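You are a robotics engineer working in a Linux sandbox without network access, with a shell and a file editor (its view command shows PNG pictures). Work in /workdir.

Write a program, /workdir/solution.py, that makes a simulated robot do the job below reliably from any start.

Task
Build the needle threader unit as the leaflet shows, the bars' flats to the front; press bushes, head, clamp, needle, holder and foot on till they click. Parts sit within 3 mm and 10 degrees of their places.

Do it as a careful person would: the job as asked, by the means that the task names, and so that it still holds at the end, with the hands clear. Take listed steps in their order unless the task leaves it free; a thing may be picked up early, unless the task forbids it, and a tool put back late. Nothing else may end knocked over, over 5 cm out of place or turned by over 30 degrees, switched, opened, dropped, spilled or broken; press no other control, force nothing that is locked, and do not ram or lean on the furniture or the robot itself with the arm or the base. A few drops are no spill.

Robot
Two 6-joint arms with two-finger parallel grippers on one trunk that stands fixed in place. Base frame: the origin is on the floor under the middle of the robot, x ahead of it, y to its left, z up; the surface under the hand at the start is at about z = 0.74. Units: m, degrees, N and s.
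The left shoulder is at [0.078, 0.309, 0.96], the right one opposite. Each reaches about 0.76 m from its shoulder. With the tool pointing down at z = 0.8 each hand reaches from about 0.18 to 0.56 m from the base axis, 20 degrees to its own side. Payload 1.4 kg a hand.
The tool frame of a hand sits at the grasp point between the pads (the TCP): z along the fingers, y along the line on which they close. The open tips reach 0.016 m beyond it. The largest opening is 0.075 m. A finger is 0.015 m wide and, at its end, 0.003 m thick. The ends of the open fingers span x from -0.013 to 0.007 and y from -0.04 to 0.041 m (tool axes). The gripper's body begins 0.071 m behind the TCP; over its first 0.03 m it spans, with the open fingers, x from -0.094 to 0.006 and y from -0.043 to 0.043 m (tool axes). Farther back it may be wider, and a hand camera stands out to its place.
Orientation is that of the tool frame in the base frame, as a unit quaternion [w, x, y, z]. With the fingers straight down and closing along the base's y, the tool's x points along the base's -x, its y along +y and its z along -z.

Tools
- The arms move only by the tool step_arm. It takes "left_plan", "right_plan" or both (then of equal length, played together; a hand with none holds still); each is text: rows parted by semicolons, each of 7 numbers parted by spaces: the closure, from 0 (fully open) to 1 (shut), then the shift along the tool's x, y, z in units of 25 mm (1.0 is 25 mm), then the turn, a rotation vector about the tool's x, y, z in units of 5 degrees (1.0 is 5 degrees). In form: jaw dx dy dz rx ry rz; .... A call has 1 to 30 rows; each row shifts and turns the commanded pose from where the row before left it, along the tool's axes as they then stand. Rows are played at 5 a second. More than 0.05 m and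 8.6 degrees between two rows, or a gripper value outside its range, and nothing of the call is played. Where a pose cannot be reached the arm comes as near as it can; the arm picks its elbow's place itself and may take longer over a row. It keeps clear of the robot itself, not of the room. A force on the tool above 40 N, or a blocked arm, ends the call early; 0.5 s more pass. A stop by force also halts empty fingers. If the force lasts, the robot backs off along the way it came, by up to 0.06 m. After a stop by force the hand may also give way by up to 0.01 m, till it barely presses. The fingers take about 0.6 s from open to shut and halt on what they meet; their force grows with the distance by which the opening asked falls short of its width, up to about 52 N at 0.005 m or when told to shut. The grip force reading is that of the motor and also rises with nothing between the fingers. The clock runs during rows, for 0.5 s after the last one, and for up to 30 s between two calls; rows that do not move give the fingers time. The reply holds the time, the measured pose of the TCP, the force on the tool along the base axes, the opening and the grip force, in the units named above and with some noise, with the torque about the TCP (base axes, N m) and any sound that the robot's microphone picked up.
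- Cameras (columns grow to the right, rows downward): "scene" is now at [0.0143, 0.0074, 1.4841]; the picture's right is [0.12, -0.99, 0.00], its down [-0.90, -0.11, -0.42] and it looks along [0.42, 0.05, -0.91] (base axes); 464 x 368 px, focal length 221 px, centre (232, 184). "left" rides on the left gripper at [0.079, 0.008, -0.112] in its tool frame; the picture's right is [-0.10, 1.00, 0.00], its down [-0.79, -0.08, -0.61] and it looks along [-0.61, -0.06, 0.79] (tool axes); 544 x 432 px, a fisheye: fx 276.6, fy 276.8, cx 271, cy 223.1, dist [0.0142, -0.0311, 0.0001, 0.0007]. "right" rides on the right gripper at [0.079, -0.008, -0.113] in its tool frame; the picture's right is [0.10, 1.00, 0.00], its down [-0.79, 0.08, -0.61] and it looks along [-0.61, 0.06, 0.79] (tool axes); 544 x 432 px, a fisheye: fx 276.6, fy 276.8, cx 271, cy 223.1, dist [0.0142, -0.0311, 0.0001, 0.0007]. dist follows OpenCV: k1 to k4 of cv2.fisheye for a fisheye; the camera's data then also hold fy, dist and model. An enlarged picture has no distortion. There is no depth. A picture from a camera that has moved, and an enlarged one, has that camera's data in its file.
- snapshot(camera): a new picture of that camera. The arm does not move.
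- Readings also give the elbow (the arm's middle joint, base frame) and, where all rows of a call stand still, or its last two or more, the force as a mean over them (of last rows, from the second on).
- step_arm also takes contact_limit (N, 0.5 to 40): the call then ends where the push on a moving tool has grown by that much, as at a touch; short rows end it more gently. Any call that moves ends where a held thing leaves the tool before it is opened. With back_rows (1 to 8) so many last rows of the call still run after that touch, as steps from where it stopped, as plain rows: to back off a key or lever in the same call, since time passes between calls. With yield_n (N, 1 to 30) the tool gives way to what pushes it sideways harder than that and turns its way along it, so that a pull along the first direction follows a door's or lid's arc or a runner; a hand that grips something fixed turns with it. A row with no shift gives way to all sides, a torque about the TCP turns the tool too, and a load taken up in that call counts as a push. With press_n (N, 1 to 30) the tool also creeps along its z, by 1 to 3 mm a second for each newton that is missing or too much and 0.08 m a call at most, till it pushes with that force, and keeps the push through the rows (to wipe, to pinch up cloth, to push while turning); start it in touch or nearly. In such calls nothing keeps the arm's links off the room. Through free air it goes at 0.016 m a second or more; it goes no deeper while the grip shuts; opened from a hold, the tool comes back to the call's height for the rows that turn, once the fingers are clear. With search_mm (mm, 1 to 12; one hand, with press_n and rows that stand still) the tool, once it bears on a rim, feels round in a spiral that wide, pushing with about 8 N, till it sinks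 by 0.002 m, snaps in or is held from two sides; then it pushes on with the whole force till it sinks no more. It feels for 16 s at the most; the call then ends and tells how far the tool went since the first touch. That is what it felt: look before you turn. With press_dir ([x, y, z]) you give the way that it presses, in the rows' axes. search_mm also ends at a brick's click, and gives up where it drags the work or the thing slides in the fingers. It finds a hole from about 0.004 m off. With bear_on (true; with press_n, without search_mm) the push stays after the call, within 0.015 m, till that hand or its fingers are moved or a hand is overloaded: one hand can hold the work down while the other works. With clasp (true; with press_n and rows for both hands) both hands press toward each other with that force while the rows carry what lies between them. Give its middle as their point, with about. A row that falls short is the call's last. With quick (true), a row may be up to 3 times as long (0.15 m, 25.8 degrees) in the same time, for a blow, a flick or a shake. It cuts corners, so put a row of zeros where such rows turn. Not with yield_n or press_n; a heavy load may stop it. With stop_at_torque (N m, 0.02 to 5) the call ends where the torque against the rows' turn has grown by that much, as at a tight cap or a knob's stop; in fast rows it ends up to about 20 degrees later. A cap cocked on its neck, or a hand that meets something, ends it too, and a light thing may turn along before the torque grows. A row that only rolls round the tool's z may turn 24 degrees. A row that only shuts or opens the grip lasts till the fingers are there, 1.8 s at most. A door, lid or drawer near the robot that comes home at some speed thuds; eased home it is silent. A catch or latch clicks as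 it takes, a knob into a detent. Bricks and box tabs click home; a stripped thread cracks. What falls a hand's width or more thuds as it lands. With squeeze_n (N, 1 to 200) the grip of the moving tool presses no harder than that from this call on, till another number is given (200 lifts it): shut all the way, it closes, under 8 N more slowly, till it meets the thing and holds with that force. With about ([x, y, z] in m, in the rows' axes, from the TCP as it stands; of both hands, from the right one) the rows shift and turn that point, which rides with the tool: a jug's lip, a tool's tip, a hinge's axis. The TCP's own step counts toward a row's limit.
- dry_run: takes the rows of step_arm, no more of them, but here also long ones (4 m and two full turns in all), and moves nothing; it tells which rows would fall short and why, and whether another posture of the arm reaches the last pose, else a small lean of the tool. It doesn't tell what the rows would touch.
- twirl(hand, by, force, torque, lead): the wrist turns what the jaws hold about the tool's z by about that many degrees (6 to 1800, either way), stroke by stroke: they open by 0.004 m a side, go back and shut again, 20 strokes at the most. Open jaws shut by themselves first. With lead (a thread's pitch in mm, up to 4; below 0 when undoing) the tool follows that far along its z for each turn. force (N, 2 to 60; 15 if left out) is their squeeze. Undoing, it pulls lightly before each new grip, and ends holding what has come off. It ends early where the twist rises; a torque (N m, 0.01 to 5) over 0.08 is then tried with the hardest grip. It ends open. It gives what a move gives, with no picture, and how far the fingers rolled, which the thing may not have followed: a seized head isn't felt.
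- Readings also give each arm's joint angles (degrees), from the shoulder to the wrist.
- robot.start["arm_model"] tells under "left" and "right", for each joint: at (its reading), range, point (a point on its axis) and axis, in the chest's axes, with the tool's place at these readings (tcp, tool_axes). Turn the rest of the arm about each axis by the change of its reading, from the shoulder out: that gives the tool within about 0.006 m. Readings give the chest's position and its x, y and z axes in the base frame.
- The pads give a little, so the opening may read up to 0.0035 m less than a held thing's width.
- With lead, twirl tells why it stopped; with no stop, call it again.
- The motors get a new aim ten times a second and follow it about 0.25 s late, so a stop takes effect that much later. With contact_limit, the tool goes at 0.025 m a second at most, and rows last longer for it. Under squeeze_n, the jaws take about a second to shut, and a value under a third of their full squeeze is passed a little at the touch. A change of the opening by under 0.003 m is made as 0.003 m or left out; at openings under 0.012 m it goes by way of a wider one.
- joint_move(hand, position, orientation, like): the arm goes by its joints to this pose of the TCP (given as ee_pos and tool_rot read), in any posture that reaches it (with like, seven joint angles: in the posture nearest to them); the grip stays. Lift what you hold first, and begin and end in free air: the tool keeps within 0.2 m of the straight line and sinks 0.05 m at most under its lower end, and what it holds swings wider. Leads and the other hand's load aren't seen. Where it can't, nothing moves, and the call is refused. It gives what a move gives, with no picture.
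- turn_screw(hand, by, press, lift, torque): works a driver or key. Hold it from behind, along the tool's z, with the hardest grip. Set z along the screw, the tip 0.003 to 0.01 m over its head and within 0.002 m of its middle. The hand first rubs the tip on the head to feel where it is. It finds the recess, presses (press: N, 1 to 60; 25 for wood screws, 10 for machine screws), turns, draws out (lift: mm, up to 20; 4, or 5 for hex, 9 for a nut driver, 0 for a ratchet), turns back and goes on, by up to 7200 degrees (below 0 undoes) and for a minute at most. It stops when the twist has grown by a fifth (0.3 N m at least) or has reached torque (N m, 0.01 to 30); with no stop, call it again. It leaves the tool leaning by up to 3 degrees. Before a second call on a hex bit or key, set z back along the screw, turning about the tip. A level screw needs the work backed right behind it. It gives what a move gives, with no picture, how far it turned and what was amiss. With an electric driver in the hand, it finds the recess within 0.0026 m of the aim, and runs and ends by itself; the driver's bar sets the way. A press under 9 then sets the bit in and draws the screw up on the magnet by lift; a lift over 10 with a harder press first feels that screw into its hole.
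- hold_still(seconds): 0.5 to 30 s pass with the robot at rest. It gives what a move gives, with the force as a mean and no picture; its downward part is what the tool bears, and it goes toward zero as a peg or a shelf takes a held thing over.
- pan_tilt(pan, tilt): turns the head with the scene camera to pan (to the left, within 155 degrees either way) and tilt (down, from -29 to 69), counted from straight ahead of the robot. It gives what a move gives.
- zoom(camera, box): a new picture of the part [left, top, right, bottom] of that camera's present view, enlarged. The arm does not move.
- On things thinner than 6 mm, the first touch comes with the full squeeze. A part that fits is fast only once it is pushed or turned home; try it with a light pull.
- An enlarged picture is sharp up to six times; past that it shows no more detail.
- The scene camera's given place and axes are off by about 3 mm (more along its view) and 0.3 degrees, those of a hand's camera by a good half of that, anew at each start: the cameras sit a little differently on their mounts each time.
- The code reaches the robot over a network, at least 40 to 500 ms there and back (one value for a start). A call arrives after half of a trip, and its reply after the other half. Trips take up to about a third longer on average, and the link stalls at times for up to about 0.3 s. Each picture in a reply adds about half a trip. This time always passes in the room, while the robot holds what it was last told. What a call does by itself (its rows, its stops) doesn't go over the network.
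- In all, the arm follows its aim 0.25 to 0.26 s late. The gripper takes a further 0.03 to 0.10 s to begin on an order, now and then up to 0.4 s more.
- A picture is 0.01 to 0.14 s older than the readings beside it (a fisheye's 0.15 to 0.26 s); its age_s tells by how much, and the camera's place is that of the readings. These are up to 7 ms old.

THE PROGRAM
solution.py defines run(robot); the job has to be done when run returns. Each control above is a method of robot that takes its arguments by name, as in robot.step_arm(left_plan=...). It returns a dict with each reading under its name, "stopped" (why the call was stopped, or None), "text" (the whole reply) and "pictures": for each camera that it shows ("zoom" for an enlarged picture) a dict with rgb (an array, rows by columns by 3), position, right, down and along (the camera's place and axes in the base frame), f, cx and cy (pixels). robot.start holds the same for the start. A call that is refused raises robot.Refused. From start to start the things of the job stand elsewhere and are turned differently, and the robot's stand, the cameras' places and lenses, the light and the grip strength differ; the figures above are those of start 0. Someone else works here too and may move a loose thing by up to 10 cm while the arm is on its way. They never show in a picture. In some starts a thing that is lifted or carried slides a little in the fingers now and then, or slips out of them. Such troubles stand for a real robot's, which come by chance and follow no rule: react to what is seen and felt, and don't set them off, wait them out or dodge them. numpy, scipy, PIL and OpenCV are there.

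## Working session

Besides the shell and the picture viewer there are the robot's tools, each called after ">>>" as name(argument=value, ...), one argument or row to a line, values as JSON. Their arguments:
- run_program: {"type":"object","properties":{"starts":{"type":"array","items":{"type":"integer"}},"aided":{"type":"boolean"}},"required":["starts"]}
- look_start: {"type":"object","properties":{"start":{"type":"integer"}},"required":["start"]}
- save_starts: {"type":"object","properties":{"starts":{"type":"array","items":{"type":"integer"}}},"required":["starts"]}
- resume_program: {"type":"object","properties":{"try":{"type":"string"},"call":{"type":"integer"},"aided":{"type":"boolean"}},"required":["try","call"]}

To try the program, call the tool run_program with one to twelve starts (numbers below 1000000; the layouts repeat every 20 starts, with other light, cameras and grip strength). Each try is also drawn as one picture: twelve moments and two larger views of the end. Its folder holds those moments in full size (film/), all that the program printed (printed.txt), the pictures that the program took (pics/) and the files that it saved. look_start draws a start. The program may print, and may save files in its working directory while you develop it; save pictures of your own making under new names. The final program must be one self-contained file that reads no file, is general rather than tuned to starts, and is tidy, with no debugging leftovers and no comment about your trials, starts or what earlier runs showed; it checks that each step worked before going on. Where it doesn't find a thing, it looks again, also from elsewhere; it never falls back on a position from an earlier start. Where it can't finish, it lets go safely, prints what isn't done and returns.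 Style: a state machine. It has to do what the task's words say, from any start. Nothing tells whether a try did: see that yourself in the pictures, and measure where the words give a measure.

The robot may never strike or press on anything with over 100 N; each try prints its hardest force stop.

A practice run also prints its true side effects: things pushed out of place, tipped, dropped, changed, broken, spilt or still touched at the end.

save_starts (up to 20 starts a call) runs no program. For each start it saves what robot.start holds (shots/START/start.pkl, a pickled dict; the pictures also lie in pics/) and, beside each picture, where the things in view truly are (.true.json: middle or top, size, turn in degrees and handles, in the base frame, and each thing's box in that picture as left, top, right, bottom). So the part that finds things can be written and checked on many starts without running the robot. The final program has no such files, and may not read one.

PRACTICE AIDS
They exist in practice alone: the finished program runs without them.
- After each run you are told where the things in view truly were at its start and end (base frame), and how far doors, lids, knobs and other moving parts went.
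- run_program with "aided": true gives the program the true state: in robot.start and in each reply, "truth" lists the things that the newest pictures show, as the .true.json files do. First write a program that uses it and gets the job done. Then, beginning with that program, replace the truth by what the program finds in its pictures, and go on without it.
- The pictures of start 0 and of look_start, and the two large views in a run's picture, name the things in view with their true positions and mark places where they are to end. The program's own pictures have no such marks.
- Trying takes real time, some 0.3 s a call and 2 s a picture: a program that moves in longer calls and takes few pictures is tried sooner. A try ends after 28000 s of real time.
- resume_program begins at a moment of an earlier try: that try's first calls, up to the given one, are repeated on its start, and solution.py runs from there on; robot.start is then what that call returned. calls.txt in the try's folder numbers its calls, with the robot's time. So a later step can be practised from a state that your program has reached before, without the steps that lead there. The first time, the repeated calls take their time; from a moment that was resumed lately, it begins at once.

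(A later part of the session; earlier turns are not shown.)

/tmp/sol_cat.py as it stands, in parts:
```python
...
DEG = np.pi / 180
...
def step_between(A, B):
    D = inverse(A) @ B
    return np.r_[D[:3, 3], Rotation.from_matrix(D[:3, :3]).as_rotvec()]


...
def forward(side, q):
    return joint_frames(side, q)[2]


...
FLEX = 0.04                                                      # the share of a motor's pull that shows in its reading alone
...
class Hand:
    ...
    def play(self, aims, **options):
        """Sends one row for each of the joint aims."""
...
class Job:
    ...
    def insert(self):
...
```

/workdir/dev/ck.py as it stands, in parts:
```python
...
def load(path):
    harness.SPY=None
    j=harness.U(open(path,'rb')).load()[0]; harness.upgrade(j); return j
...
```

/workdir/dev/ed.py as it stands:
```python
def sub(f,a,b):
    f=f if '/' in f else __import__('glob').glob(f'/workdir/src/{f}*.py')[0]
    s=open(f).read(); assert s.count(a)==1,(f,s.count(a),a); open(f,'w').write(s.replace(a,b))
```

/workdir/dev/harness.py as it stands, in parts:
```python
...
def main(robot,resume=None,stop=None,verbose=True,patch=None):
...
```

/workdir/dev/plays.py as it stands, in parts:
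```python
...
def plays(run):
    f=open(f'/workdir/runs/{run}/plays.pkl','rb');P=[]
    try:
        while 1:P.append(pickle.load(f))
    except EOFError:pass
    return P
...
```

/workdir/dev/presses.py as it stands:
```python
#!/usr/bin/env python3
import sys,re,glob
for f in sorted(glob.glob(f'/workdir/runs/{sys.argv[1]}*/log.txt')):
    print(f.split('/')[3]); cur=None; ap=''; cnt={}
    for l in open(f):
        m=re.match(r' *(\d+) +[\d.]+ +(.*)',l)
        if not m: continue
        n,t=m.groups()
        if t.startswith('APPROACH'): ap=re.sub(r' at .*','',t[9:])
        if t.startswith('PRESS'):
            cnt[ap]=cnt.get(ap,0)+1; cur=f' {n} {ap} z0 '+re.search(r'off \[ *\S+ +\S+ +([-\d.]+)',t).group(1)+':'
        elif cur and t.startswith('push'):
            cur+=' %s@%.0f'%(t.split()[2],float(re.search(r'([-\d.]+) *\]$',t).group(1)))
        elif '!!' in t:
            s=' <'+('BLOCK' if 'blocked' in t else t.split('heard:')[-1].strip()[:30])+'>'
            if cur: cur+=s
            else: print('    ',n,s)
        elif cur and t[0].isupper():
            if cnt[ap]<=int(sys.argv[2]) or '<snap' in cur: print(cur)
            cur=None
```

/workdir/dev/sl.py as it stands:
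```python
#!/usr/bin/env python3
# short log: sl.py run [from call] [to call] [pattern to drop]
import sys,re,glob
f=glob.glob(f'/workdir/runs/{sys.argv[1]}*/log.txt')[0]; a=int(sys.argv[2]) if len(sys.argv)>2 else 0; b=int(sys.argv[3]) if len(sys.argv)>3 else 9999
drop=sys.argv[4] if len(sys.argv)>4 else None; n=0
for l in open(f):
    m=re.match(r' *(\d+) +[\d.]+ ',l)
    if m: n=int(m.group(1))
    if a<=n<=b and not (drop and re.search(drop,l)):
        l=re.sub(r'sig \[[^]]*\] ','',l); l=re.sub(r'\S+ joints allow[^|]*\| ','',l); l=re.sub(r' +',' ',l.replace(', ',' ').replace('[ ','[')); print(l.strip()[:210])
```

```bash
cd /workdir; python3 dev/presses.py 031 2 | cut -c1-170 | head -150
```

```text
031_start200
 74 rear bush right (30, 12) (45, 12) z0 1.52: 1.7@5 1.6@11 1.5@16 1.5@20 0.3@24 0.7@1
     82  <snap>
 120 front bush left (-30, 16) (-15, 16) z0 7.72: 7.8@4 <snap> 0.3@9 0.3@0
     199  <pop>
     201  <snap>
 549 head right (90, 20) (90, 20) z0 6.49: 6.6@4 6.1@8 3.7@12 <snap> -0.7@15 -0.2@4
 619 clamp right (0, 8) (0, 8) z0 1.82: 1.6@2 1.4@9 0.8@15 <snap> -0.2@21 0.3@1
 703 needle right (90, 20) (90, 20) z0 2.33: 2.3@1 1.8@5 <snap> 0.9@10 1.1@2
 742 holder right (0, 8) (0, 8) z0 6.38: 6.3@4 5.5@8 3.9@10 <snap> -0.9@13 -0.5@0
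 823 foot right (26, 25) (0, 25) z0 1.62: 1.4@3 1.1@7 0.1@12 -0.0@18 -0.6@20 1.2@3
 847 foot right (0, 30) (0, 30) z0 0.67: 1.1@3 0.6@9 <snap> -0.5@15 0.1@1
031_start202
 67 rear bush left (0, 25) (-30, 25) z0 1.42: 1.5@4 1.9@11 1.8@18 0.1@20 <snap> -1.6@24 0.0@2
031_start203
 81 rear bush right (-45, 0) (90, 0) z0 2.21: 1.5@4 1.0@9 0.7@15 0.5@19 -0.6@23 0.9@3
     89  <snap>
 129 front bush left (-15, 25) (-15, 25) z0 2.52: 3.0@3 2.1@8 1.5@17 -0.1@21 -1.6@24 2.1@4
 159 front bush right (15, 16) (15, 16) z0 0.84: 0.6@5 0.2@10 -0.3@16 -1.2@21 -5.8@24 0.7@6
 188 front bush right (15, 16) (15, 16) z0 1.17: 0.7@5 0.3@11 -0.3@18 -1.7@22 -5.8@25 0.2@5
     196  <snap>
 594 head right (90, 20) (90, 20) z0 5.31: 5.4@6 3.5@9 <snap> -2.1@10 -1.2@4
 633 clamp right (0, 12) (0, 12) z0 2.44: 1.9@4 1.5@8 1.0@13 <snap> -0.3@17 0.9@2
 716 needle right (90, 20) (90, 20) z0 1.28: 1.0@3 0.9@6 <snap> -0.5@10 0.0@3
 770 holder right (0, 12) (0, 12) z0 5.56: 5.6@6 4.5@8 3.2@12 <snap> -1.5@15 -0.5@3
 807 foot right (0, 12) (0, 12) z0 0.63: 0.2@1 -0.6@7 -1.7@12 -2.2@16 -2.4@20 -0.1@4
 832 foot right (0, 16) (0, 16) z0 0.55: 0.0@2 -0.5@8 -1.6@13 <snap> -2.8@19 -1.1@2
031_start204
 79 rear bush left (-45, 25) (-30, 25) z0 0.92: 0.8@5 -0.5@13 -1.7@17 -3.9@19 -4.9@23 0.0@3
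     87  <snap>
 129 front bush left (0, 25) (-15, 25) z0 0.98: 0.5@4 -0.5@12 -1.2@15 -2.7@19 <snap> -5.3@23 -0.1@-0
 1343 head left (-90, 30) (-90, 30) z0 5.54: 5.6@5 2.9@8 1.7@12 <snap> -3.4@16 -1.0@3
 1400 clamp left (0, 30) (0, 30) z0 0.7: 0.3@4 -0.2@10 -1.0@16 -2.0@18 <snap> -4.9@19 -0.1@3
031_start206
 63 rear bush left (-45, 20) (-30, 20) z0 1.89: 1.7@5 1.2@10 1.2@16 0.0@20 -1.6@23 0.8@3
     71  <snap>
 231 front bush left (-23, 20) (-15, 20) z0 1.51: 1.7@6 1.3@10 1.1@16 -0.1@20 -1.7@23 1.5@3
 254 front bush left (-15, 16) (-15, 16) z0 1.35: 1.2@5 0.7@11 0.5@19 -0.5@21 <snap> -3.9@25 <pop> 1.3@4
 279 front bush left (-15, 20) (-15, 20) z0 1.39: 1.5@5 0.9@12 0.7@18 -1.5@24 -5.3@26 0.9@4
     287  <snap>
 662 head left (-90, 30) (-90, 30) z0 6.7: 6.7@4 6.1@8 4.6@12 3.6@15 2.8@18 3.6@2
 697 head left (-90, 30) (-90, 30) z0 6.42: 6.4@4 5.6@8 3.5@12 <snap> -1.2@15 -0.2@1
 735 clamp left (0, 20) (0, 20) z0 2.22: 1.7@3 1.2@8 1.0@13 0.7@16 <snap> -0.0@19 0.6@1
 818 needle left (-90, 25) (-90, 25) z0 2.49: 2.3@2 2.1@8 1.6@10 <snap> 0.9@13 1.1@4
 869 holder left (0, 25) (0, 25) z0 6.78: 6.8@5 4.6@10 <snap> -0.6@12 0.2@2
 905 foot left (0, 30) (0, 30) z0 1.34: 1.0@4 -0.1@10 -0.8@14 -1.2@16 -3.4@20 0.5@3
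 939 foot left (0, 20) (0, 20) z0 1.62: 1.0@4 0.7@9 <snap> -1.1@15 0.1@4
031_start207
 65 rear bush right (61, 25) (30, 25) z0 1.82: 1.3@5 0.2@11 -0.5@15 -1.5@19 -4.3@23 0.9@3
     73  <snap>
 108 front bush left (-45, 25) (-15, 25) z0 1.1: 1.0@6 0.1@11 -0.5@16 -1.4@20 <snap> -5.2@24 0.3@3
     182  <pop>
     185  <snap>
 456 head left (-90, 30) (-90, 30) z0 6.19: 6.3@4 4.8@8 2.3@12 <snap> -2.3@16 -0.7@2
 492 clamp right (0, 30) (0, 30) z0 1.82: 1.0@5 -0.3@8 -1.0@13 -1.3@16 <snap> -4.3@20 0.2@3
 544 needle right (32, 30) (32, 30) z0 1.86: 1.7@3 1.3@8 <snap> -0.7@11 1.0@2
 592 holder right (0, 35) (0, 35) z0 5.4: 5.4@5 3.5@9 1.3@12 <snap> -3.4@16 -0.6@2
 632 foot right (0, 35) (0, 35) z0 1.16: 0.2@4 -1.4@9 <snap> -3.0@13 -0.3@2
031_start208
 85 rear bush right (45, 35) (30, 35) z0 1.34: 1.2@6 0.8@13 <BLOCK>
 108 rear bush right (30, 35) (30, 35) z0 1.54: 1.5@6 0.9@11 <BLOCK>
 129 rear bush right (30, 35) (30, 35) z0 1.56: 1.4@6 0.9@14 <BLOCK>
 230 front bush left (0, 34) (-30, 35) z0 7.31: 3.7@2 1.8@9 1.3@15 <BLOCK>
 256 front bush right (30, 35) (30, 35) z0 1.84: 1.7@4 1.2@12 -0.7@18 <BLOCK>
 282 front bush right (30, 35) (30, 35) z0 1.19: 1.6@7 0.7@13 <BLOCK>
 763 head left (-90, 45) (-90, 45) z0 5.53: 5.2@4 2.7@10 <snap | stops so far: 10> -3.1@12 -1.9@0
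 812 clamp right (0, 40) (0, 40) z0 1.8: 1.5@6 1.0@11 0.4@15 <snap | stops so far: 10> -0.9@19 0.2@2
 864 needle right (32, 40) (32, 40) z0 1.98: 2.0@4 2.0@7 <snap | stops so far: 10> 0.5@11 0.9@1
 908 holder right (0, 45) (0, 45) z0 6.3: 5.9@4 4.8@9 2.5@13 <snap | stops so far: 10> -1.4@16 -0.7@0
 943 foot right (0, 45) (0, 45) z0 0.9: 0.6@4 -0.5@9 -1.6@13 -3.7@18 <BLOCK>
 968 foot right (0, 45) (0, 45) z0 1.24: 0.8@4 0.2@10 <snap | stops so far: 11> -1.2@15 0.3@2
031_start213
 91 rear bush left (0, 50) (-75, 50) z0 1.87: 1.5@6 1.0@11 0.6@16 -1.7@19 -4.8@21 <snap> 0.4@2
 211 front bush left (-63, 16) (-15, 16) z0 1.73: 1.7@6 1.5@11 1.4@16 1.3@20 <snap> -1.6@23 0.6@3
 621 head left (-90, 30) (-90, 30) z0 6.68: 6.5@5 5.9@8 3.4@12 <snap> -1.0@16 -0.6@3
 656 clamp left (0, 12) (0, 12) z0 1.04: 1.1@3 1.1@8 0.7@12 0.5@16 <snap> -0.2@20 -0.1@2
 740 needle left (-90, 20) (-90, 20) z0 2.68: 2.6@2 2.6@5 2.4@7 <snap> 1.3@10 1.4@2
 785 holder left (0, 8) (0, 8) z0 6.18: 6.3@5 5.8@7 4.0@12 <snap> -0.7@15 -0.5@2
 861 foot left (35, 16) (0, 16) z0 0.9: 0.9@4 0.2@10 <snap> -0.8@15 -0.6@4
031_start215
 73 rear bush right (45, 16) (45, 16) z0 1.9: 1.1@4 0.4@10 -0.0@16 -0.6@19 <snap> -3.2@23 0.4@3
 114 front bush right (0, 20) (15, 20) z0 1.62: 1.2@6 0.7@11 -0.1@16 -1.7@19 -3.5@23 0.9@4
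     122  <snap>
     354  <pop>
     355  <snap>
 544 head right (90, 20) (90, 20) z0 5.56: 5.7@4 4.5@8 2.3@12 <snap> -2.4@15 -1.0@2
 577 clamp right (0, 12) (0, 12) z0 1.93: 1.3@7 0.6@9 0.4@13 -0.3@18 <snap> -1.6@19 0.6@3
 655 needle right (90, 20) (90, 20) z0 1.19: 1.1@2 0.7@6 0.1@10 <snap> -0.7@11 0.1@3
 697 holder right (0, 12) (0, 12) z0 5.52: 5.6@4 4.8@7 2.5@12 <snap> -2.3@16 -0.9@2
 731 foot right (0, 12) (0, 12) z0 0.73: -0.3@4 -1.1@9 <snap> -2.4@16 -1.1@4
031_start217
 84 rear bush left (-31, 35) (-90, 35) z0 1.57: 1.2@6 0.1@11 -1.1@18 -2.2@21 <snap> -4.4@23 0.3@3
031_start218
     75  <thud | stopped in row 10 (left>
 121 rear bush left (-61, 30) (-30, 30) z0 1.61: 1.6@4 1.8@11 1.6@16 0.9@20 <snap> -5.5@24 0.4@3
 182 front bush left (-4, 40) (15, 40) z0 7.75: 4.3@2 1.7@10 1.4@16 -0.1@20 <snap> -5.0@23 0.4@4
 579 head left (-90, 35) (-90, 35) z0 6.59: 6.3@5 5.4@9 <snap> -1.3@13 -1.1@2
 620 clamp left (0, 35) (0, 35) z0 1.56: 1.6@4 1.4@10 1.1@14 <snap> 0.1@18 0.0@3
 672 needle left (-32, 35) (-32, 35) z0 1.95: 2.0@2 2.2@6 2.0@9 <snap> 0.4@13 0.8@-1
 709 holder left (0, 40) (0, 40) z0 6.7: 6.6@3 5.9@9 3.3@13 <snap> -0.5@16 -0.5@-0
 752 foot left (0, 50) (0, 50) z0 0.81: 0.9@4 0.1@10 -0.6@14 <BLOCK>
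 783 foot left (0, 40) (0, 40) z0 1.03: 1.0@4 0.5@10 <snap | stops so far: 1> -0.7@15 -0.1@0
031_start219
 85 rear bush left (-13, 30) (0, 30) z0 2.04: 1.5@4 0.8@10 0.1@15 -1.8@19 -4.6@22 0.8@4
     93  <snap>
 138 front bush left (0, 20) (-15, 20) z0 1.67: 1.3@4 0.6@11 0.3@17 -0.7@19 <snap> -3.0@23 0.4@2
 508 head left (-90, 30) (-90, 30) z0 5.76: 5.7@4 4.5@7 2.3@12 <snap> -2.5@15 -1.0@2
 563 clamp left (0, 25) (0, 25) z0 1.77: 1.1@4 0.7@9 0.3@13 -0.4@16 <snap> -1.4@20 0.4@2
 598 needle left (-32, 30) (-32, 30) z0 1.74: 1.8@3 1.6@7 <snap> 0.1@10 0.9@2
 633 holder left (0, 30) (0, 30) z0 6.47: 6.4@3 5.0@9 3.1@12 <snap> -1.7@15 -0.1@1
 666 foot left (0, 35) (0, 35) z0 0.53: 0.5@4 -0.7@8 -1.4@13 -2.0@16 -4.3@19 0.3@3
 687 foot left (0, 30) (0, 30) z0 0.52: 0.3@4 -0.7@10 <snap> -2.3@14 -0.4@2
```

```bash
cd /workdir; cat > dev/blocks.py <<'EOF'
import sys,glob,pickle,re
sys.path.insert(0,'/workdir/dev')
from ld import *
rows=[]
for d in sorted(glob.glob(f'/workdir/runs/{sys.argv[1]}*')):
    blocked={int(l.split()[0]) for l in open(d+'/log.txt') if 'blocked' in l and '!!' in l}
    f=open(d+'/plays.pkl','rb'); prev=0
    while True:
        try: p=pickle.load(f)
        except EOFError: break
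        if p['state']=='press' and p['by']=='press':
            b=any(p['n']-2<=x<=p['n'] and x>prev for x in blocked)
            a=p['aims'][-1]; e=step_between(forward(p['side'],p['q0']),forward(p['side'],a))
            rows.append((np.linalg.norm(e[:3]),np.linalg.norm(e[3:])/DEG,(a-p['q0'])/DEG,b,d[-3:],p['n'],np.linalg.norm(step_between(forward(p['side'],p['a0']),forward(p['side'],a))[:3]),p['F']))
        prev=p['n']
rows.sort(key=lambda r:-r[0])
for r in rows[:int(sys.argv[2])]+[r for r in rows[int(sys.argv[2]):] if r[3]]: print('%.0f %.1f'%r[:2],r[2].round(1),'BLOCK' if r[3] else '',r[4],r[5],'step %.0f'%r[6],r[7].round())
EOF
python3 dev/blocks.py 031 40; grep -n "blocked" runs/031_start208/raw.txt | head -3; grep -B1 -A1 -m1 "blocked" runs/031_start208/raw.txt
```

```text
156 28.3 [-0.2  8.9  5.7 13.7 -1.1  0.3] BLOCK 208 262 step 26 [-2. -1.  2.]
148 28.0 [-0.1  8.7  5.8 13.4  1.8 -0.1]  219 90 step 21 [ 1. -1. 22.]
145 26.8 [-0.1  9.1  6.  11.6 -0.5  0.1]  207 70 step 21 [ 1.  1. 23.]
145 25.7 [-0.   8.2  5.3 12.2 -0.9  0.2] BLOCK 208 134 step 40 [-1.  1.  0.]
145 25.7 [ 0.1  8.1  5.4 12.2 -0.8  0.2] BLOCK 208 196 step 40 [ 0. -0. -0.]
144 27.9 [-0.1  8.4  5.5 13.5 -6.5  0.4] BLOCK 208 950 step 21 [-1.  0.  1.]
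144 27.2 [-0.1  8.9  5.8 11.2  9.1 -0.7]  218 187 step 21 [-0.  1. 23.]
144 26.0 [ 0.1  7.9  5.5 12.6  1.1 -0.1] BLOCK 208 236 step 25 [-2.  0.  3.]
143 26.8 [ 0.2  9.2  5.3 12.3 -0.5 -0.1]  204 84 step 20 [ 2. -0. 23.]
142 25.5 [-0.   9.4  5.9 10.2 -0.6 -0.1]  218 126 step 20 [-2.  1. 24.]
142 25.5 [ 0.1  7.9  5.3 12.3 -1.   0.2] BLOCK 208 384 step 39 [-0.  0. -0.]
141 25.4 [-0.2  8.   5.2 12.2 -1.1  0.4] BLOCK 208 362 step 39 [1. 0. 0.]
141 25.3 [-0.1  8.   5.2 12.1 -1.   0.1] BLOCK 208 287 step 38 [-1. -0.  2.]
138 25.9 [ 0.1  8.8  5.8 11.4  1.2 -0. ]  204 134 step 20 [ 0.  1. 23.]
138 25.3 [ 0.1  9.1  5.8 10.4  1.4  0.1]  207 113 step 20 [-0. -0. 24.]
138 26.5 [-0.1  8.6  5.5 11.4 -7.  -0.1]  217 89 step 20 [ 1. -2. 23.]
137 24.1 [-0.1  7.7  5.  11.5 -0.9  0.2] BLOCK 208 113 step 38 [-1.  1.  2.]
136 24.5 [-0.1  7.5  5.1 11.9 -0.9  0.3] BLOCK 208 174 step 38 [ 0. -0.  2.]
136 24.1 [ 0.   7.7  4.9 11.5 -1.   0.2] BLOCK 208 90 step 38 [-0. -1.  0.]
135 26.5 [-0.1  6.7  5.3 14.3  4.3 -0.3] BLOCK 218 758 step 23 [-1. -0.  0.]
133 23.7 [-0.   7.4  4.9 11.4 -1.   0.3]  208 259 step 37 [ 0.  0. 18.]
130 24.2 [-0.2  7.4  5.3 11.4  1.5 -0.1]  219 89 step 22 [ 1. -0. 19.]
130 27.5 [  0.1   6.3   5.4  13.4 -11.5   0.3]  213 96 step 19 [ 0. -1. 21.]
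126 24.1 [ 0.   7.1  5.  11.5 -5.4  0.3]  208 947 step 21 [-0.  0. 18.]
126 23.7 [-0.1  7.2  4.9 11.3 -5.1  0.3]  208 912 step 21 [ 0.  0. 16.]
126 23.3 [ 0.1  7.9  4.8 10.6 -0.3 -0.1]  204 83 step 21 [ 3. -1. 19.]
126 22.9 [-0.1  7.8  5.2  9.9 -0.5  0.1]  207 69 step 21 [ 1.  0. 19.]
125 23.5 [ 0.   7.6  5.1  9.8  7.6 -0.6]  218 186 step 22 [ 1.  0. 20.]
123 23.2 [-0.1  7.1  4.8 10.8 -4.6 -0.2]  208 816 step 21 [-0.  0. 19.]
123 21.9 [ 0.1  8.   5.1  8.7 -0.5 -0.1]  218 125 step 20 [-1.  1. 20.]
122 23.9 [ 0.   7.6  5.2 11.1  3.1 -0.4]  204 1405 step 18 [ 1. -1. 19.]
122 25.2 [ 0.   7.4  5.5 12.2  2.5 -0.1]  219 671 step 18 [-0. -1. 19.]
121 21.4 [-0.1  8.9  5.3  7.1  1.  -0.4]  202 72 step 16 [-1.  1. 24.]
121 22.3 [ 0.1  7.5  5.   9.7  1.1 -0. ]  204 133 step 20 [ 1. -0. 19.]
120 22.6 [-0.   7.3  4.8  9.8 -5.8  0. ]  217 88 step 20 [ 1. -1. 21.]
119 21.3 [ 0.   6.4  4.6 10.3  0.9 -0.1]  208 233 step 34 [ 1. -0. 15.]
119 21.6 [ 0.1  7.8  5.   8.8  1.3 -0.1]  207 112 step 20 [ 1. -0. 20.]
119 23.5 [ 0.   7.6  5.2 10.3 -3.3 -0.6]  207 497 step 18 [ 1.  1. 20.]
116 22.2 [-0.1  6.5  4.5 10.9 -4.5  0.2]  208 971 step 32 [-2. -2. 15.]
116 21.3 [0.2 8.4 5.2 7.5 2.8 0.1]  203 134 step 16 [ 0.  0. 24.]
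176:   right joints allow a turn about the tool's z of: [110.0, -120.0] | stops so far: 1 | stopped in row 4 (right hand): the arm was blocked; the commanded pose is now the measured one
222:   right joints allow a turn about the tool's z of: [120.0, -120.0] | stops so far: 2 | stopped in row 4 (right hand): the arm was blocked; the commanded pose is now the measured one
264:   right joints allow a turn about the tool's z of: [110.0, -120.0] | stops so far: 3 | stopped in row 4 (right hand): the arm was blocked; the commanded pose is now the measured one
88 step_arm 09 -0.02241 0.30053 0.03026 0.68597 -0.03836; 1.00000 0.00000 0.00000 0.00000 0.00000 0.00000 0.00000; 1.00000 0.00000 0.00000 0.00000 0.00000 0.00000 0.00000'}
   right joints allow a turn about the tool's z of: [110.0, -120.0] | stops so far: 1 | stopped in row 4 (right hand): the arm was blocked; the commanded pose is now the measured one
89 hold_still {'seconds': 0.5}
```

```bash
cd /workdir; for r in 208 218; do grep -B1 "blocked" runs/031_start$r/raw.txt | sed -e 's/.*stopped in/   stopped in/' | cut -c1-50 | grep -v '^--' | paste - - | awk '{print $1, $(NF-8), $(NF-7),$(NF-6),$(NF-5),$(NF-4)}'; done; grep -h "blocked" runs/0[012]*/raw.txt | wc -l; grep -l "blocked" runs/0[012]*/raw.txt; python3 dev/sl.py 031_start208 225 265 'nudge|fit|true|alt'
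```

```text
88 in row 4 (right hand):
111 in row 4 (right hand):
132 in row 4 (right hand):
172 in row 4 (right hand):
194 in row 4 (right hand):
234 in row 3 (left hand):
260 in row 3 (right hand):
285 in row 4 (right hand):
360 in row 4 (right hand):
382 in row 4 (right hand):
948 in row 3 (right hand):
756 in row 3 (left hand):
9
runs/028_start102/raw.txt
runs/028_start107/raw.txt
225 336.5 push depth 8.8 xy [0.2 0.4] tilt [0.6 -0.2] M [0.02 0.01 0.03] F [-1.8 1.6 0.9]
226 337.9 push depth 7.4 xy [-0.1 0.5] tilt [0.7 -0.3] M [0.01 -0.01 0. ] F [-2.7 2.3 0.8]
227 339.2 push depth 7.4 xy [-0.3 0.2] tilt [0.7 -0.3] M [0.03 0.02 -0.01] F [-3. 2.6 3.8]
228 342.4 wiggle 0.5 depth 7.4 -> 7.3 [0.18 0.13 -0.08] F [-4.2 1.4 4.1]
229 345.6 wiggle 1.2 depth 7.3 -> 7.3 [-0.13 -0.16 -0. ] F [-2.5 2.2 4.8]
230 348.8 wiggle 2 depth 7.3 -> 7.3 [-0.06 0.04 0.02] F [-3.4 1.9 4.8]
# real 502
230 348.8 PRESS front bush gap 14.8 off [-0.32 0.23 7.31] tilt [0.78 -0.33] yaw -29.7
231 349.9 push depth 3.7 xy [-1.1 0.4] tilt [1.1 -0.6] M [-0.02 0.02 -0.04] F [1.17 -0.75 2.4 ]
232 351.3 push depth 1.8 xy [-1.7 1. ] tilt [1.4 -0.7] M [-0.04 -0.11 0.01] F [1.06 -0.91 8.62]
233 352.5 push depth 1.3 xy [-2.4 0.4] tilt [1.4 -0.7] M [-0.02 -0.21 0. ] F [0.98 -0.5 14.63]
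234 354.1 !! step_arm stopped in row 3 (left hand): the arm was blocked (hand on something outside); the commanded pose is now the measured one stops so far: 6 | stopped in row 3 (left hand): the arm was blocke
237 356.0 RELEASE front bush gap 14.8 off [-0.21 0.1 2.8 ] tilt [0.95 -0.41] yaw -29.8
239 360.9 slide 35 miss [0.76 -2.2 0.73 -0.07 -0.21 0.01] F [0.6 0.3 -0.7] gap 29.7
239 360.9 CHECK front bush
# real 529
240 360.9 PLAN front bush
240 360.9 APPROACH front bush right (30 35) (30 35) at [500. -10. 844.]
# real 550
248 381.5 GRASP front bush
249 384.5 slide 20 miss [1.42 0.04 0.31 0.27 0.16 -0.22] F [-1.2 -0.3 -0.2] gap 29.7
249 384.5 settle [1.4 0.1 0.3 0.3 0.2 -0.2] 0 -> [1.4 0.1 0.3 0.3 0.2 -0.2]
250 387.1 slide 15 miss [-0.57 -1.02 -1.52 -0.06 0.55 -0.19] F [-0.7 -0.8 0.6] gap 29.7
252 389.4 settle [-0.7 -1. -1.6 -0.1 0.5 -0.2] 2 -> [0.5 -0.4 -0.3 0.4 0.6 -0.8]
253 389.4 settle [-0.1 0.3 -0.1 0.3 0.4 -0.6] 0 -> [-0.1 0.3 -0.1 0.3 0.4 -0.6]
255 391.9 INSERT front bush gap 14.6 off [-0.73 0. 2.08] tilt [-0.43 0.05] yaw -0.9
256 394.2 slide 3 miss [0.73 0.05 -2.83 0.24 0.41 0.05] F [-2.9 -1.2 0.4] gap 14.6
# real 574
256 394.2 PRESS front bush gap 14.6 off [-0.53 -0.17 1.84] tilt [-0.41 0.24] yaw -0.1
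257 395.6 push depth 1.7 xy [-0.9 -0.7] tilt [-0.4 0.4] M [0.01 -0.05 -0.03] F [0.84 0.46 4.41]
258 396.9 push depth 1.2 xy [-1.7 -1.2] tilt [-0.2 0.6] M [0.02 -0.13 -0.01] F [0.79 0.25 12.23]
259 398.3 push depth -0.7 xy [-3.7 -1. ] tilt [0. 0.7] M [0.05 -0.15 0.03] F [0.03 0.04 18.41]
260 400.0 !! step_arm stopped in row 3 (right hand): the arm was blocked (hand on something outside); the commanded pose is now the measured one stops so far: 7 | stopped in row 3 (right hand): the arm was bloc
263 401.8 RELEASE front bush gap 14.6 off [-0.71 -0.53 1.66] tilt [0.9 -0.23] yaw -0.1
265 406.7 slide 35 miss [-1.12 0.98 0.13 0.08 -0.07 -0.03] F [3.2 1.3 -0.2] gap 29.7
265 406.7 CHECK front bush
```

```bash
cd /workdir; cat > dev/blocks.py <<'EOF'
import sys,glob,pickle,re
sys.path.insert(0,'/workdir/dev')
from ld import *
rows=[]
for d in sorted(glob.glob(f'/workdir/runs/031*')+glob.glob('/workdir/runs/028*')+glob.glob('/workdir/runs/029*')+glob.glob('/workdir/runs/030*')):
    blocked={int(l.split()[0]) for l in open(d+'/log.txt') if 'blocked' in l and '!!' in l}
    try: f=open(d+'/plays.pkl','rb')
    except OSError: continue
    prev=0
    while True:
        try: p=pickle.load(f)
        except EOFError: break
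        if p['state']=='press' and p['by']=='press':
            b=any(p['n']-2<=x<=p['n'] and x>prev for x in blocked)
            a=p['aims'][-1]; q=p['q0'] if b else p['q']; q=q+FLEX*((p['a0'] if b else a)-q)
            e=step_between(forward(p['side'],q),forward(p['side'],a))
            rows.append((np.linalg.norm(e[:3]),np.linalg.norm(e[3:])/DEG,(a-q)/DEG,b,d[-12:],p['n'],np.zeros(6) if b else (p['q']-p['q0'])/DEG))
        prev=p['n']
rows.sort(key=lambda r:-r[0])
for r in rows[:int(sys.argv[1])]+[r for r in rows[int(sys.argv[1]):] if r[3]]: print('%.0f %.1f'%r[:2],r[2][1:5].round(1),'BLOCK' if r[3] else r[6][1:4].round(1),r[4],r[5])
EOF
python3 dev/blocks.py 36
```

```text
158 35.1 [ 9.   7.1 18.6  4.6] [ 0.   0.  -0.1] 028_start110 984
158 34.9 [ 9.   7.3 18.3  4.7] [-0.   0.1 -0.1] 028_start110 930
157 34.8 [ 9.   7.2 18.2  4.6] [-0.   0.1 -0.2] 028_start110 954
156 34.7 [ 8.9  7.1 18.3  4.4] [-0.   0.2 -0.2] 028_start110 1004
152 33.4 [ 8.9  7.2 16.9  4.9] [ 0.1 -0.1  0. ] 028_start110 903
150 32.9 [ 8.8  7.5 16.4  4.7] [-0.1  0.3 -0.3] 028_start110 1024
150 27.4 [ 8.6  5.5 13.2 -1. ] BLOCK 031_start208 262
146 26.0 [10.7  6.1  9.2  0.1] BLOCK 028_start107 186
145 25.9 [10.5  6.3  9.1  0.1] BLOCK 028_start107 207
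144 25.1 [10.3  6.9  7.9 -0.2] BLOCK 028_start107 98
144 31.5 [ 8.1  6.4 16.8  4.1] [ 0.1 -0.  -0.1] 028_start110 983
143 31.3 [ 8.   6.6 16.4  4.2] [ 0.   0.1 -0.1] 028_start110 929
143 31.3 [ 8.   6.6 16.4  4.1] [ 0.2  0.  -0. ] 028_start110 953
143 31.2 [ 7.9  6.6 16.4  4. ] [ 0.2 -0.1  0.1] 028_start110 1003
141 25.0 [ 8.   5.2 11.9 -0.8] BLOCK 031_start208 134
141 24.9 [ 7.9  5.2 11.8 -0.7] BLOCK 031_start208 196
140 26.6 [ 8.   5.6 12.9  1.8] [ 0.4 -0.  -0.1] 031_start219 90
139 25.1 [ 7.6  5.3 12.2  1. ] BLOCK 031_start208 236
139 27.0 [ 8.1  5.3 13.  -6.3] BLOCK 031_start208 950
138 30.2 [ 8.1  6.4 15.4  4.6] [ 0.2 -0.1  0.1] 028_start110 902
137 24.8 [ 7.7  5.1 11.9 -0.9] BLOCK 031_start208 384
137 29.5 [ 7.7  7.  14.5  4.4] [ 0.1 -0.  -0. ] 028_start110 1023
137 25.4 [ 8.6  5.6 11.3 -0.4] [ 0.2  0.2 -0.1] 031_start207 70
137 24.7 [ 7.7  5.1 11.9 -1.1] BLOCK 031_start208 362
137 25.7 [ 8.7  5.1 11.9 -0.5] [ 0.2 -0.1 -0. ] 031_start204 84
136 24.6 [ 7.7  5.1 11.8 -1. ] BLOCK 031_start208 287
134 25.6 [ 8.   5.6 10.7  8.7] [ 0.6 -0.   0. ] 031_start218 187
133 23.4 [ 7.4  4.8 11.1 -0.9] BLOCK 031_start208 113
132 23.8 [ 7.3  4.9 11.5 -0.9] BLOCK 031_start208 174
132 23.4 [ 7.5  4.8 11.2 -0.9] BLOCK 031_start208 90
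132 23.1 [9.4 5.9 7.8 0.2] BLOCK 028_start107 258
131 23.0 [ 9.2  6.3  7.5 -0.1] [ 0.7 -0.2  0.2] 028_start107 97
131 23.3 [9.5 5.4 8.3 0.1] [ 0.   0.4 -0.4] 028_start107 185
131 23.3 [9.4 5.7 8.3 0. ] [ 0.3 -0.2  0.1] 028_start107 206
131 28.4 [ 7.3  5.9 15.   3.6] [ 0.5  0.3 -0. ] 028_start110 952
131 28.3 [ 7.1  5.9 15.   3.8] [0.7 0.2 0. ] 028_start110 928
130 22.5 [ 9.9  5.6  7.1 -0.1] BLOCK 028_start107 123
130 25.7 [ 6.5  5.1 13.9  4.1] BLOCK 031_start218 758
122 20.2 [10.2  5.7  4.2  0.9] BLOCK 028_start102 132
122 20.2 [10.2  5.6  4.4  0.7] BLOCK 028_start102 162
122 19.8 [10.   6.1  3.7  0.8] BLOCK 028_start102 96
122 20.1 [10.2  5.7  4.2  1. ] BLOCK 028_start102 185
```

```bash
cd /workdir; python3 - <<'EOF'
import sys; sys.path.insert(0,'dev')
from ed import sub
sub('s8',"""            for share in (0.25, 0.5, 0.7, 0.85, 1):
""","""            for share in (0.25, 0.45, *np.linspace(0.55, 1, 8)):
""")
EOF
ls runs/031_start208/ck | head -12; ls runs/031_start203/ck | head -22; ls runs/031_start206/ck | head -40
cat > solution.py <<'EOF'
import sys; sys.path.insert(0,'/workdir/dev')
import harness
def run(robot):
    harness.main(robot,resume='/workdir/runs/031_start208/ck/0085_press_rear_bush.pkl',stop=lambda j,s: j.part.name=='presser bar' or harness.SPY.n>330)
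EOF
```

```text
0027_choose_.pkl
0027_search_rear_bush.pkl
0035_plan_rear_bush.pkl
0042_grasp_rear_bush.pkl
0049_carry_rear_bush.pkl
0052_align_rear_bush.pkl
0067_carry_rear_bush.pkl
0070_align_rear_bush.pkl
0085_press_rear_bush.pkl
0094_plan_rear_bush.pkl
0099_grasp_rear_bush.pkl
0108_press_rear_bush.pkl
0027_choose_.pkl
0027_search_rear_bush.pkl
0035_plan_rear_bush.pkl
0042_grasp_rear_bush.pkl
0056_carry_rear_bush.pkl
0060_align_rear_bush.pkl
0081_press_rear_bush.pkl
0091_choose_rear_bush.pkl
0091_plan_front_bush.pkl
0099_grasp_front_bush.pkl
0110_carry_front_bush.pkl
0114_align_front_bush.pkl
0129_press_front_bush.pkl
0139_plan_front_bush.pkl
0147_grasp_front_bush.pkl
0159_press_front_bush.pkl
0169_plan_front_bush.pkl
0174_grasp_front_bush.pkl
0188_press_front_bush.pkl
0198_choose_front_bush.pkl
0198_plan_presser_bar.pkl
0203_grasp_presser_bar.pkl
0028_choose_.pkl
0028_search_rear_bush.pkl
0036_plan_rear_bush.pkl
0043_grasp_rear_bush.pkl
0051_carry_rear_bush.pkl
0054_align_rear_bush.pkl
0063_press_rear_bush.pkl
0073_choose_rear_bush.pkl
0073_plan_front_bush.pkl
0079_search_front_bush.pkl
0088_plan_front_bush.pkl
0096_plan_front_bush.pkl
0102_grasp_front_bush.pkl
0120_carry_front_bush.pkl
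0124_align_front_bush.pkl
0135_plan_front_bush.pkl
0141_grasp_front_bush.pkl
0191_carry_front_bush.pkl
0195_align_front_bush.pkl
0206_plan_front_bush.pkl
0212_grasp_front_bush.pkl
0219_carry_front_bush.pkl
0222_align_front_bush.pkl
0231_press_front_bush.pkl
0241_plan_front_bush.pkl
0246_grasp_front_bush.pkl
0254_press_front_bush.pkl
0264_plan_front_bush.pkl
0269_grasp_front_bush.pkl
0279_press_front_bush.pkl
0289_choose_front_bush.pkl
0289_plan_presser_bar.pkl
0294_grasp_presser_bar.pkl
0304_carry_presser_bar.pkl
0307_align_presser_bar.pkl
0324_choose_presser_bar.pkl
0324_plan_needle_bar.pkl
0329_grasp_needle_bar.pkl
0335_carry_needle_bar.pkl
0338_align_needle_bar.pkl
```

>>> resume_program(
  try="031_start208",
  call=85,
  aided=true,
)

```text
start 208: the program ran to its end; ended at 496 s after 259 calls; force stops 0; side effects: tu bush1 is still touched; picture: runs/033_start208/film.png
truly, at the start (base frame, m): threader shaft middle [0.57, 0.14, 0.812], turned -90.0 degrees; needle bar middle [0.571, -0.13, 0.818], turned -90.0 degrees; presser bar middle [0.571, -0.195, 0.835], turned -90.0 degrees; oil ring middle [0.5, -0.13, 0.764], turned -90.0 degrees; presser spring middle [0.5, -0.195, 0.778], turned -90.0 degrees; presser collar middle [0.5, -0.26, 0.765], turned -90.0 degrees; return spring middle [0.57, 0.205, 0.772], turned -90.0 degrees; threader lever middle [0.5, 0.155, 0.766], turned -90.0 degrees; bronze bush middle [0.635, 0.248, 0.748], turned 91.0 degrees; bronze bush middle [0.394, 0.079, 0.761], turned -95.0 degrees; threader head middle [0.445, 0.136, 0.767], turned -90.0 degrees; needle clamp middle [0.44, -0.136, 0.77], turned -90.0 degrees; foot holder middle [0.438, -0.195, 0.771], turned -90.0 degrees; zigzag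 foot middle [0.435, -0.26, 0.765], turned -90.0 degrees; head frame middle [0.5, 0.005, 0.818], turned -90.0 degrees; threader parts board middle [0.475, 0.005, 0.758], turned -90.0 degrees
truly, at the end (base frame, m): threader shaft middle [0.571, 0.14, 0.812], turned -90.0 degrees; needle bar middle [0.571, -0.13, 0.818], turned -90.0 degrees; presser bar middle [0.571, -0.195, 0.835], turned -90.0 degrees; oil ring middle [0.5, -0.13, 0.764], turned -90.0 degrees; presser spring middle [0.5, -0.195, 0.778], turned -90.0 degrees; presser collar middle [0.5, -0.26, 0.765], turned -90.0 degrees; return spring middle [0.57, 0.205, 0.772], turned -90.0 degrees; threader lever middle [0.5, 0.155, 0.766], turned -90.0 degrees; stop collar middle [0.5, 0.23, 0.765], turned -90.0 degrees; bronze bush middle [0.498, -0.007, 0.85], turned 69.0 degrees; bronze bush middle [0.517, -0.007, 0.85], turned -121.0 degrees; threader head middle [0.445, 0.136, 0.767], turned -90.0 degrees; needle clamp middle [0.44, -0.136, 0.77], turned -90.0 degrees; machine needle middle [0.38, -0.13, 0.772], turned -90.0 degrees; foot holder middle [0.438, -0.195, 0.771], turned -90.0 degrees; zigzag foot middle [0.435, -0.26, 0.765], turned -90.0 degrees
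the push on the rear bush ended: stopped in row 3 (right hand): the arm was blocked; the commanded pose is now the measured one
the push on the rear bush ended: stopped in row 3 (right hand): the arm was blocked; the commanded pose is now the measured one
the push on the rear bush ended: stopped in row 3 (right hand): the arm was blocked; the commanded pose is now the measured one
the push on the rear bush ended: stopped in row 3 (right hand): the arm was blocked; the commanded pose is now the measured one
the push on the rear bush ended: stopped in row 3 (right hand): the arm was blocked; the commanded pose is now the measured one
the push on the front bush ended: stopped in row 3 (left hand): the arm was blocked (hand on something outside); the commanded pose is now the measured one
the push on the front bush ended: stopped in row 3 (right hand): the arm was blocked (hand on something outside); the commanded pose is now the measured one
the push on the front bush ended: stopped in row 3 (right hand): the arm was blocked (hand on something outside); the commanded pose is now the measured one
```

```bash
cd /workdir; python3 dev/presses.py 033 9; sed -i "s#^for d in sorted.*#for d in sorted(glob.glob('/workdir/runs/'+sys.argv[2]+'*')):#" dev/blocks.py; python3 dev/blocks.py 14 033; grep -m3 -A3 "^9[0-3] " runs/033_start208/raw.txt | cut -c1-330; grep -A1 "^98[34] " runs/028_start110/raw.txt | cut -c1-300;  python3 dev/sl.py 028_start110 975 990 'nudge|fit|true|alt'
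```

```text
033_start208
 85  z0 1.34: 1.4@6 1.3@12 0.6@15 0.3@17 -1.4@18 <BLOCK>
 113 rear bush right (30, 35) (30, 35) z0 0.92: 1.3@6 0.8@11 0.7@14 0.4@16 <BLOCK>
 138 rear bush right (30, 35) (30, 35) z0 1.53: 1.3@6 0.8@11 0.7@16 0.6@17 <BLOCK>
 174 rear bush right (30, 35) (30, 35) z0 1.61: 1.4@6 0.8@12 0.5@17 -1.1@18 <BLOCK>
 199 rear bush right (30, 35) (30, 35) z0 1.5: 1.6@6 1.0@11 0.9@16 0.8@17 <BLOCK>
 247 front bush left (0, 34) (-30, 35) z0 7.28: 4.7@3 1.5@8 0.8@11 0.8@13 0.8@14 0.4@16 <BLOCK>
 279 front bush right (30, 35) (30, 35) z0 1.32: 1.4@6 1.4@11 1.1@14 1.0@16 0.2@18 <BLOCK>
 306 front bush right (30, 35) (30, 35) z0 1.7: 1.5@5 0.9@11 0.6@14 0.5@16 -1.2@18 <BLOCK>
138 25.1 [ 8.1  5.  12.  -1.1] BLOCK 033_start208 314
135 24.0 [ 7.6  4.9 11.4 -0.7] BLOCK 033_start208 206
135 23.9 [ 7.6  5.  11.3 -0.9] BLOCK 033_start208 145
135 24.0 [ 7.8  4.6 11.6 -0.9] BLOCK 033_start208 93
133 24.1 [ 7.6  4.9 11.6 -1.1] BLOCK 033_start208 287
132 23.6 [ 7.7  4.5 11.5 -0.9] BLOCK 033_start208 181
130 23.8 [ 7.2  4.7 11.8  0.9] BLOCK 033_start208 256
128 22.6 [ 7.2  4.7 10.8 -0.8] BLOCK 033_start208 120
127 23.0 [ 7.4  4.5 11.1 -1. ] [-0.1  0.4 -0. ] 033_start208 311
124 22.0 [ 7.2  4.1 10.6 -0.8] [-0.   0.3 -0. ] 033_start208 90
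123 21.6 [ 6.9  4.4 10.3 -0.7] [ 0.  -0.   0.1] 033_start208 203
122 21.5 [ 6.9  4.5 10.2 -0.8] [0. 0. 0.] 033_start208 142
122 22.0 [ 6.9  4.5 10.6 -1. ] [-0.   0.2 -0. ] 033_start208 284
120 21.4 [ 6.9  4.  10.5 -0.8] [-0.   0.4 -0.1] 033_start208 178
90 step_arm 89 -0.01496 0.19707 0.02097 0.43753 -0.02536; 1.00000 0.00000 0.00000 0.00000 0.00000 0.00000 0.00000; 1.00000 0.00000 0.00000 0.00000 0.00000 0.00000 0.00000'}
   right joints allow a turn about the tool's z of: [110.0, -120.0]
91 step_arm 58 -0.01122 0.19548 0.01652 0.40642 -0.02180; 1.00000 0.00000 0.00000 0.00000 0.00000 0.00000 0.00000; 1.00000 0.00000 0.00000 0.00000 0.00000 0.00000 0.00000'}
   right joints allow a turn about the tool's z of: [110.0, -120.0] | stops so far: 1 | stopped in row 3 (right hand): the arm was blocked; the commanded pose is now the measured one
92 hold_still {'seconds': 0.5}
   stops so far: 1
93 joint_move 8803998), np.float64(-0.22627643373307912), np.float64(0.9289361158456255), np.float64(0.061440225554643804)], 'like': [33.5, 43.0, 0.0, 75.3, 27.9, 94.3, 4.8]}
   stops so far: 1
983 step_arm 552 0.12823 0.25080 -0.21333 0.59093 0.15821; 1.00000 0.00000 0.00000 0.00000 0.00000 0.00000 0.00000; 1.00000 0.00000 0.00000 0.00000 0.00000 0.00000 0.00000'}
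   left joints allow a turn about the tool's z of: [150.0, -90.0]
984 step_arm 154 0.15403 0.24258 -0.23821 0.67047 0.18024; 1.00000 0.00000 0.00000 0.00000 0.00000 0.00000 0.00000; 1.00000 0.00000 0.00000 0.00000 0.00000 0.00000 0.00000'}
   left joints allow a turn about the tool's z of: [150.0, -90.0]
975 1659.0 push depth 3.4 xy [-0.5 -0.1] tilt [0.1 -0.4] F [-2.5 1.6 0.5]
976 1660.5 push depth 1.3 xy [-0.1 0.3] tilt [0.4 -0.6] F [-1. 0.7 0. ]
976 1660.5 INSERT foot gap 15.0 off [-1.39 0.29 1.17] tilt [0.36 -0.65] yaw 1.3
977 1662.5 slide 2 miss [0.35 0.34 -1.28 0.07 0.6 0.19] F [1.1 0. -0.3] gap 15.0
# real 2111
977 1662.5 PRESS foot gap 15.0 off [-1.5 -0.44 0.25] tilt [-0.6 0.07] yaw -0.2
978 1663.8 push depth -0.5 xy [-1.3 -1.3] tilt [-0.4 0.2] F [1.36 -0.28 3.23]
979 1665.1 push depth -1.8 xy [-2.6 -1.8] tilt [-0. 0.1] F [1.18 -0.18 6.88]
980 1666.4 push depth -3.0 xy [-3.3 -2. ] tilt [0.1 0.1] F [1.34 -0.54 12.57]
981 1667.7 push depth -5.5 xy [-4.1 -1. ] tilt [0.4 0.1] F [1.96 -0.58 17.32]
982 1669.0 push depth -10.6 xy [-4. -0.2] tilt [1.1 -0.1] F [2.49 -1.44 22.14]
983 1670.2 push depth -11.3 xy [-4.8 -2.2] tilt [1.1 -0.1] F [1.55 -1.1 24.28]
984 1671.5 push depth -11.6 xy [-5.4 -3.5] tilt [1.1 -0. ] F [0.79 -0.23 26.36]
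985 1673.7 push depth 0.2 xy [0.6 0.6] tilt [-0.6 0. ] F [-0.3 -0.2 1.9]
985 1673.7 BACK_OFF foot gap 15.0 off [-0.7 0.5 0.1] tilt [-0.56 0. ] yaw -0.1
986 1676.5 slide 15 miss [-0.59 0.86 0.28 0.03 0.11 -0.03] F [0.6 -0.2 -0.3] gap 15.0
# real 2147
988 1676.5 ALIGN foot gap 15.0 off [-0.67 -1.04 15.41] tilt [-0.82 0.08] yaw -0.1 hold [0.54 -0.05 0.26 -0.61 -0.24 0. ]
989 1679.7 slide 5 miss [-1.03 0.01 -1.13 0.08 0.35 0.14] F [0.6 -0.5 0.5] gap 15.0
```

```bash
cd /workdir; cat > dev/blocks.py <<'EOF'
import sys,glob,pickle,re
sys.path.insert(0,'/workdir/dev')
from ld import *
rows=[]
for d in sorted(sum((glob.glob('/workdir/runs/'+p+'*') for p in sys.argv[2:]),[])):
    blocked={int(l.split()[0]) for l in open(d+'/log.txt') if 'blocked' in l and '!!' in l}
    try: f=open(d+'/plays.pkl','rb')
    except OSError: continue
    prev=0; mine=[]
    while True:
        try: p=pickle.load(f)
        except EOFError: break
        if p['state']=='press' and p['by']=='press':
            b=any(p['n']-2<=x<=p['n'] and x>prev for x in blocked)
            a=p['aims'][-1]; q=p['q0'] if b else p['q']; q=q+FLEX*((p['a0'] if b else a)-q)
            A,B=forward(p['side'],q),forward(p['side'],a); e=step_between(A,B)
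            mine.append((np.linalg.norm(e[:3]),e[:3],(B-A)[:3,3],q/DEG,b,d[-12:],p['n'],np.linalg.norm((forward(p['side'],p['q'])-forward(p['side'],p['q0']))[:3,3]),p['F'][2]))
        prev=p['n']
    rows+=sorted([r for r in mine if not r[4]],key=lambda r:-r[0])[:2]+sorted([r for r in mine if r[4]],key=lambda r:r[0])[:1]
rows.sort(key=lambda r:-r[0])
for r in rows[:int(sys.argv[1])]+[r for r in rows[int(sys.argv[1]):] if r[4]]: print('%.0f'%r[0],r[1].round(),r[2].round(),r[3][1:5].round(),'BLOCK' if r[4] else 'moved %.1f F%.0f'%r[7:9],r[5],r[6])
EOF
python3 dev/blocks.py 30 028 029 030 031 033 | tr -s ' '
```

```text
158 [145. 60. 15.] [-109. 59. -97.] [18. 93. 38. 72.] moved 1.5 F26 028_start110 984
158 [146. 59. 16.] [-109. 58. -98.] [18. 93. 38. 72.] moved 0.4 F27 028_start110 930
140 [135. 31. 21.] [-105. 35. -86.] [32. 93. 26. 81.] moved 2.8 F22 031_start219 90
137 [131. -14. 37.] [-80. -63. -91.] [40. 79. 35. 94.] moved 3.1 F23 031_start207 70
137 [132. -11. 34.] [-92. 46. -90.] [39. 81. 34. 92.] moved 1.3 F23 031_start204 84
134 [121. 51. 25.] [-97. 31. -87.] [37. 88. 33. 60.] moved 4.9 F23 031_start218 187
132 [129. -6. 28.] [-79. -49. -94.] [43. 75. 29. 94.] BLOCK 031_start208 90
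131 [117. 13. 59.] [-70. 58. -96.] [49. 63. 49. 88.] moved 4.9 F26 028_start107 97
131 [117. 11. 58.] [-69. 59. -95.] [48. 65. 47. 88.] moved 2.1 F30 028_start107 185
131 [113. -60. 26.] [-56. 82. -84.] [ 32. 93. 31. 115.] moved 2.3 F23 031_start217 89
131 [125. 19. 32.] [-89. 45. -84.] [35. 86. 33. 84.] moved 3.1 F23 031_start204 134
130 [113. 12. 65.] [-66. 54. -98.] [50. 61. 51. 88.] BLOCK 028_start107 123
130 [124. -4. 39.] [-89. 40. -87.] [40. 80. 35. 92.] moved 6.6 F24 031_start218 126
130 [125. 33. 10.] [-81. 32. -97.] [21. 95. 24. 67.] BLOCK 031_start218 758
129 [117. 35. 41.] [-74. 60. -87.] [40. 78. 38. 80.] moved 4.0 F24 031_start207 113
129 [119. 1. 49.] [-69. 65. -86.] [38. 82. 41. 93.] moved 0.3 F29 030_start105 215
128 [119. 1. 49.] [-69. 65. -86.] [38. 82. 41. 93.] moved 0.3 F28 030_start105 211
128 [125. -1. 28.] [-76. -47. -91.] [43. 76. 28. 94.] BLOCK 033_start208 120
127 [124. -7. 27.] [-76. -51. -88.] [40. 82. 27. 95.] moved 2.6 F18 033_start208 311
125 [122. -2. 25.] [-75. -50. -87.] [39. 82. 26. 94.] moved 2.7 F18 031_start208 259
124 [120. -5. 28.] [-74. -45. -88.] [43. 76. 29. 94.] moved 2.3 F18 033_start208 90
122 [117. 27. 22.] [-89. 29. -79.] [32. 93. 26. 81.] moved 3.0 F19 031_start219 89
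122 [108. -56. -10.] [-81. 61. -67.] [ 11. 131. 9. 128.] moved 3.4 F21 031_start213 96
122 [99. -7. 70.] [-68. 37. -94.] [45. 70. 50. 89.] BLOCK 028_start102 185
119 [106. 13. 53.] [-74. 34. -87.] [45. 69. 46. 86.] moved 3.2 F22 028_start104 82
119 [105. 31. 45.] [-74. 31. -87.] [35. 73. 48. 79.] moved 3.5 F22 028_start104 803
118 [111. -29. 29.] [-62. -33. -96.] [ 35. 70. 41. 118.] moved 2.8 F18 031_start208 947
118 [100. 2. 63.] [-57. 55. -87.] [43. 73. 49. 93.] moved 4.0 F29 028_start105 117
117 [99. 2. 63.] [-57. 55. -87.] [43. 73. 48. 93.] moved 2.7 F29 028_start105 144
114 [104. -2. 48.] [-70. 40. -81.] [39. 80. 41. 88.] moved 1.7 F24 031_start202 72
```

```bash
cd /workdir; python3 - <<'EOF'
import sys; sys.path.insert(0,'dev')
from ed import sub
sub('s8',"""            for share in (0.25, 0.45, *np.linspace(0.55, 1, 8)):
""","""            for share in (0.2, 0.4, 0.55, 0.7, 0.8, 0.9, 1, 1):
""")
sub('s8',"""share * push)] * 3)
            hand.play([(hand.aim + hand.q) / 2, hand.q, hand.q])""","""share * push)])
            hand.play([(hand.aim + hand.q) / 2, hand.q, hand.q])""")
EOF
```

```text
(no output)
```

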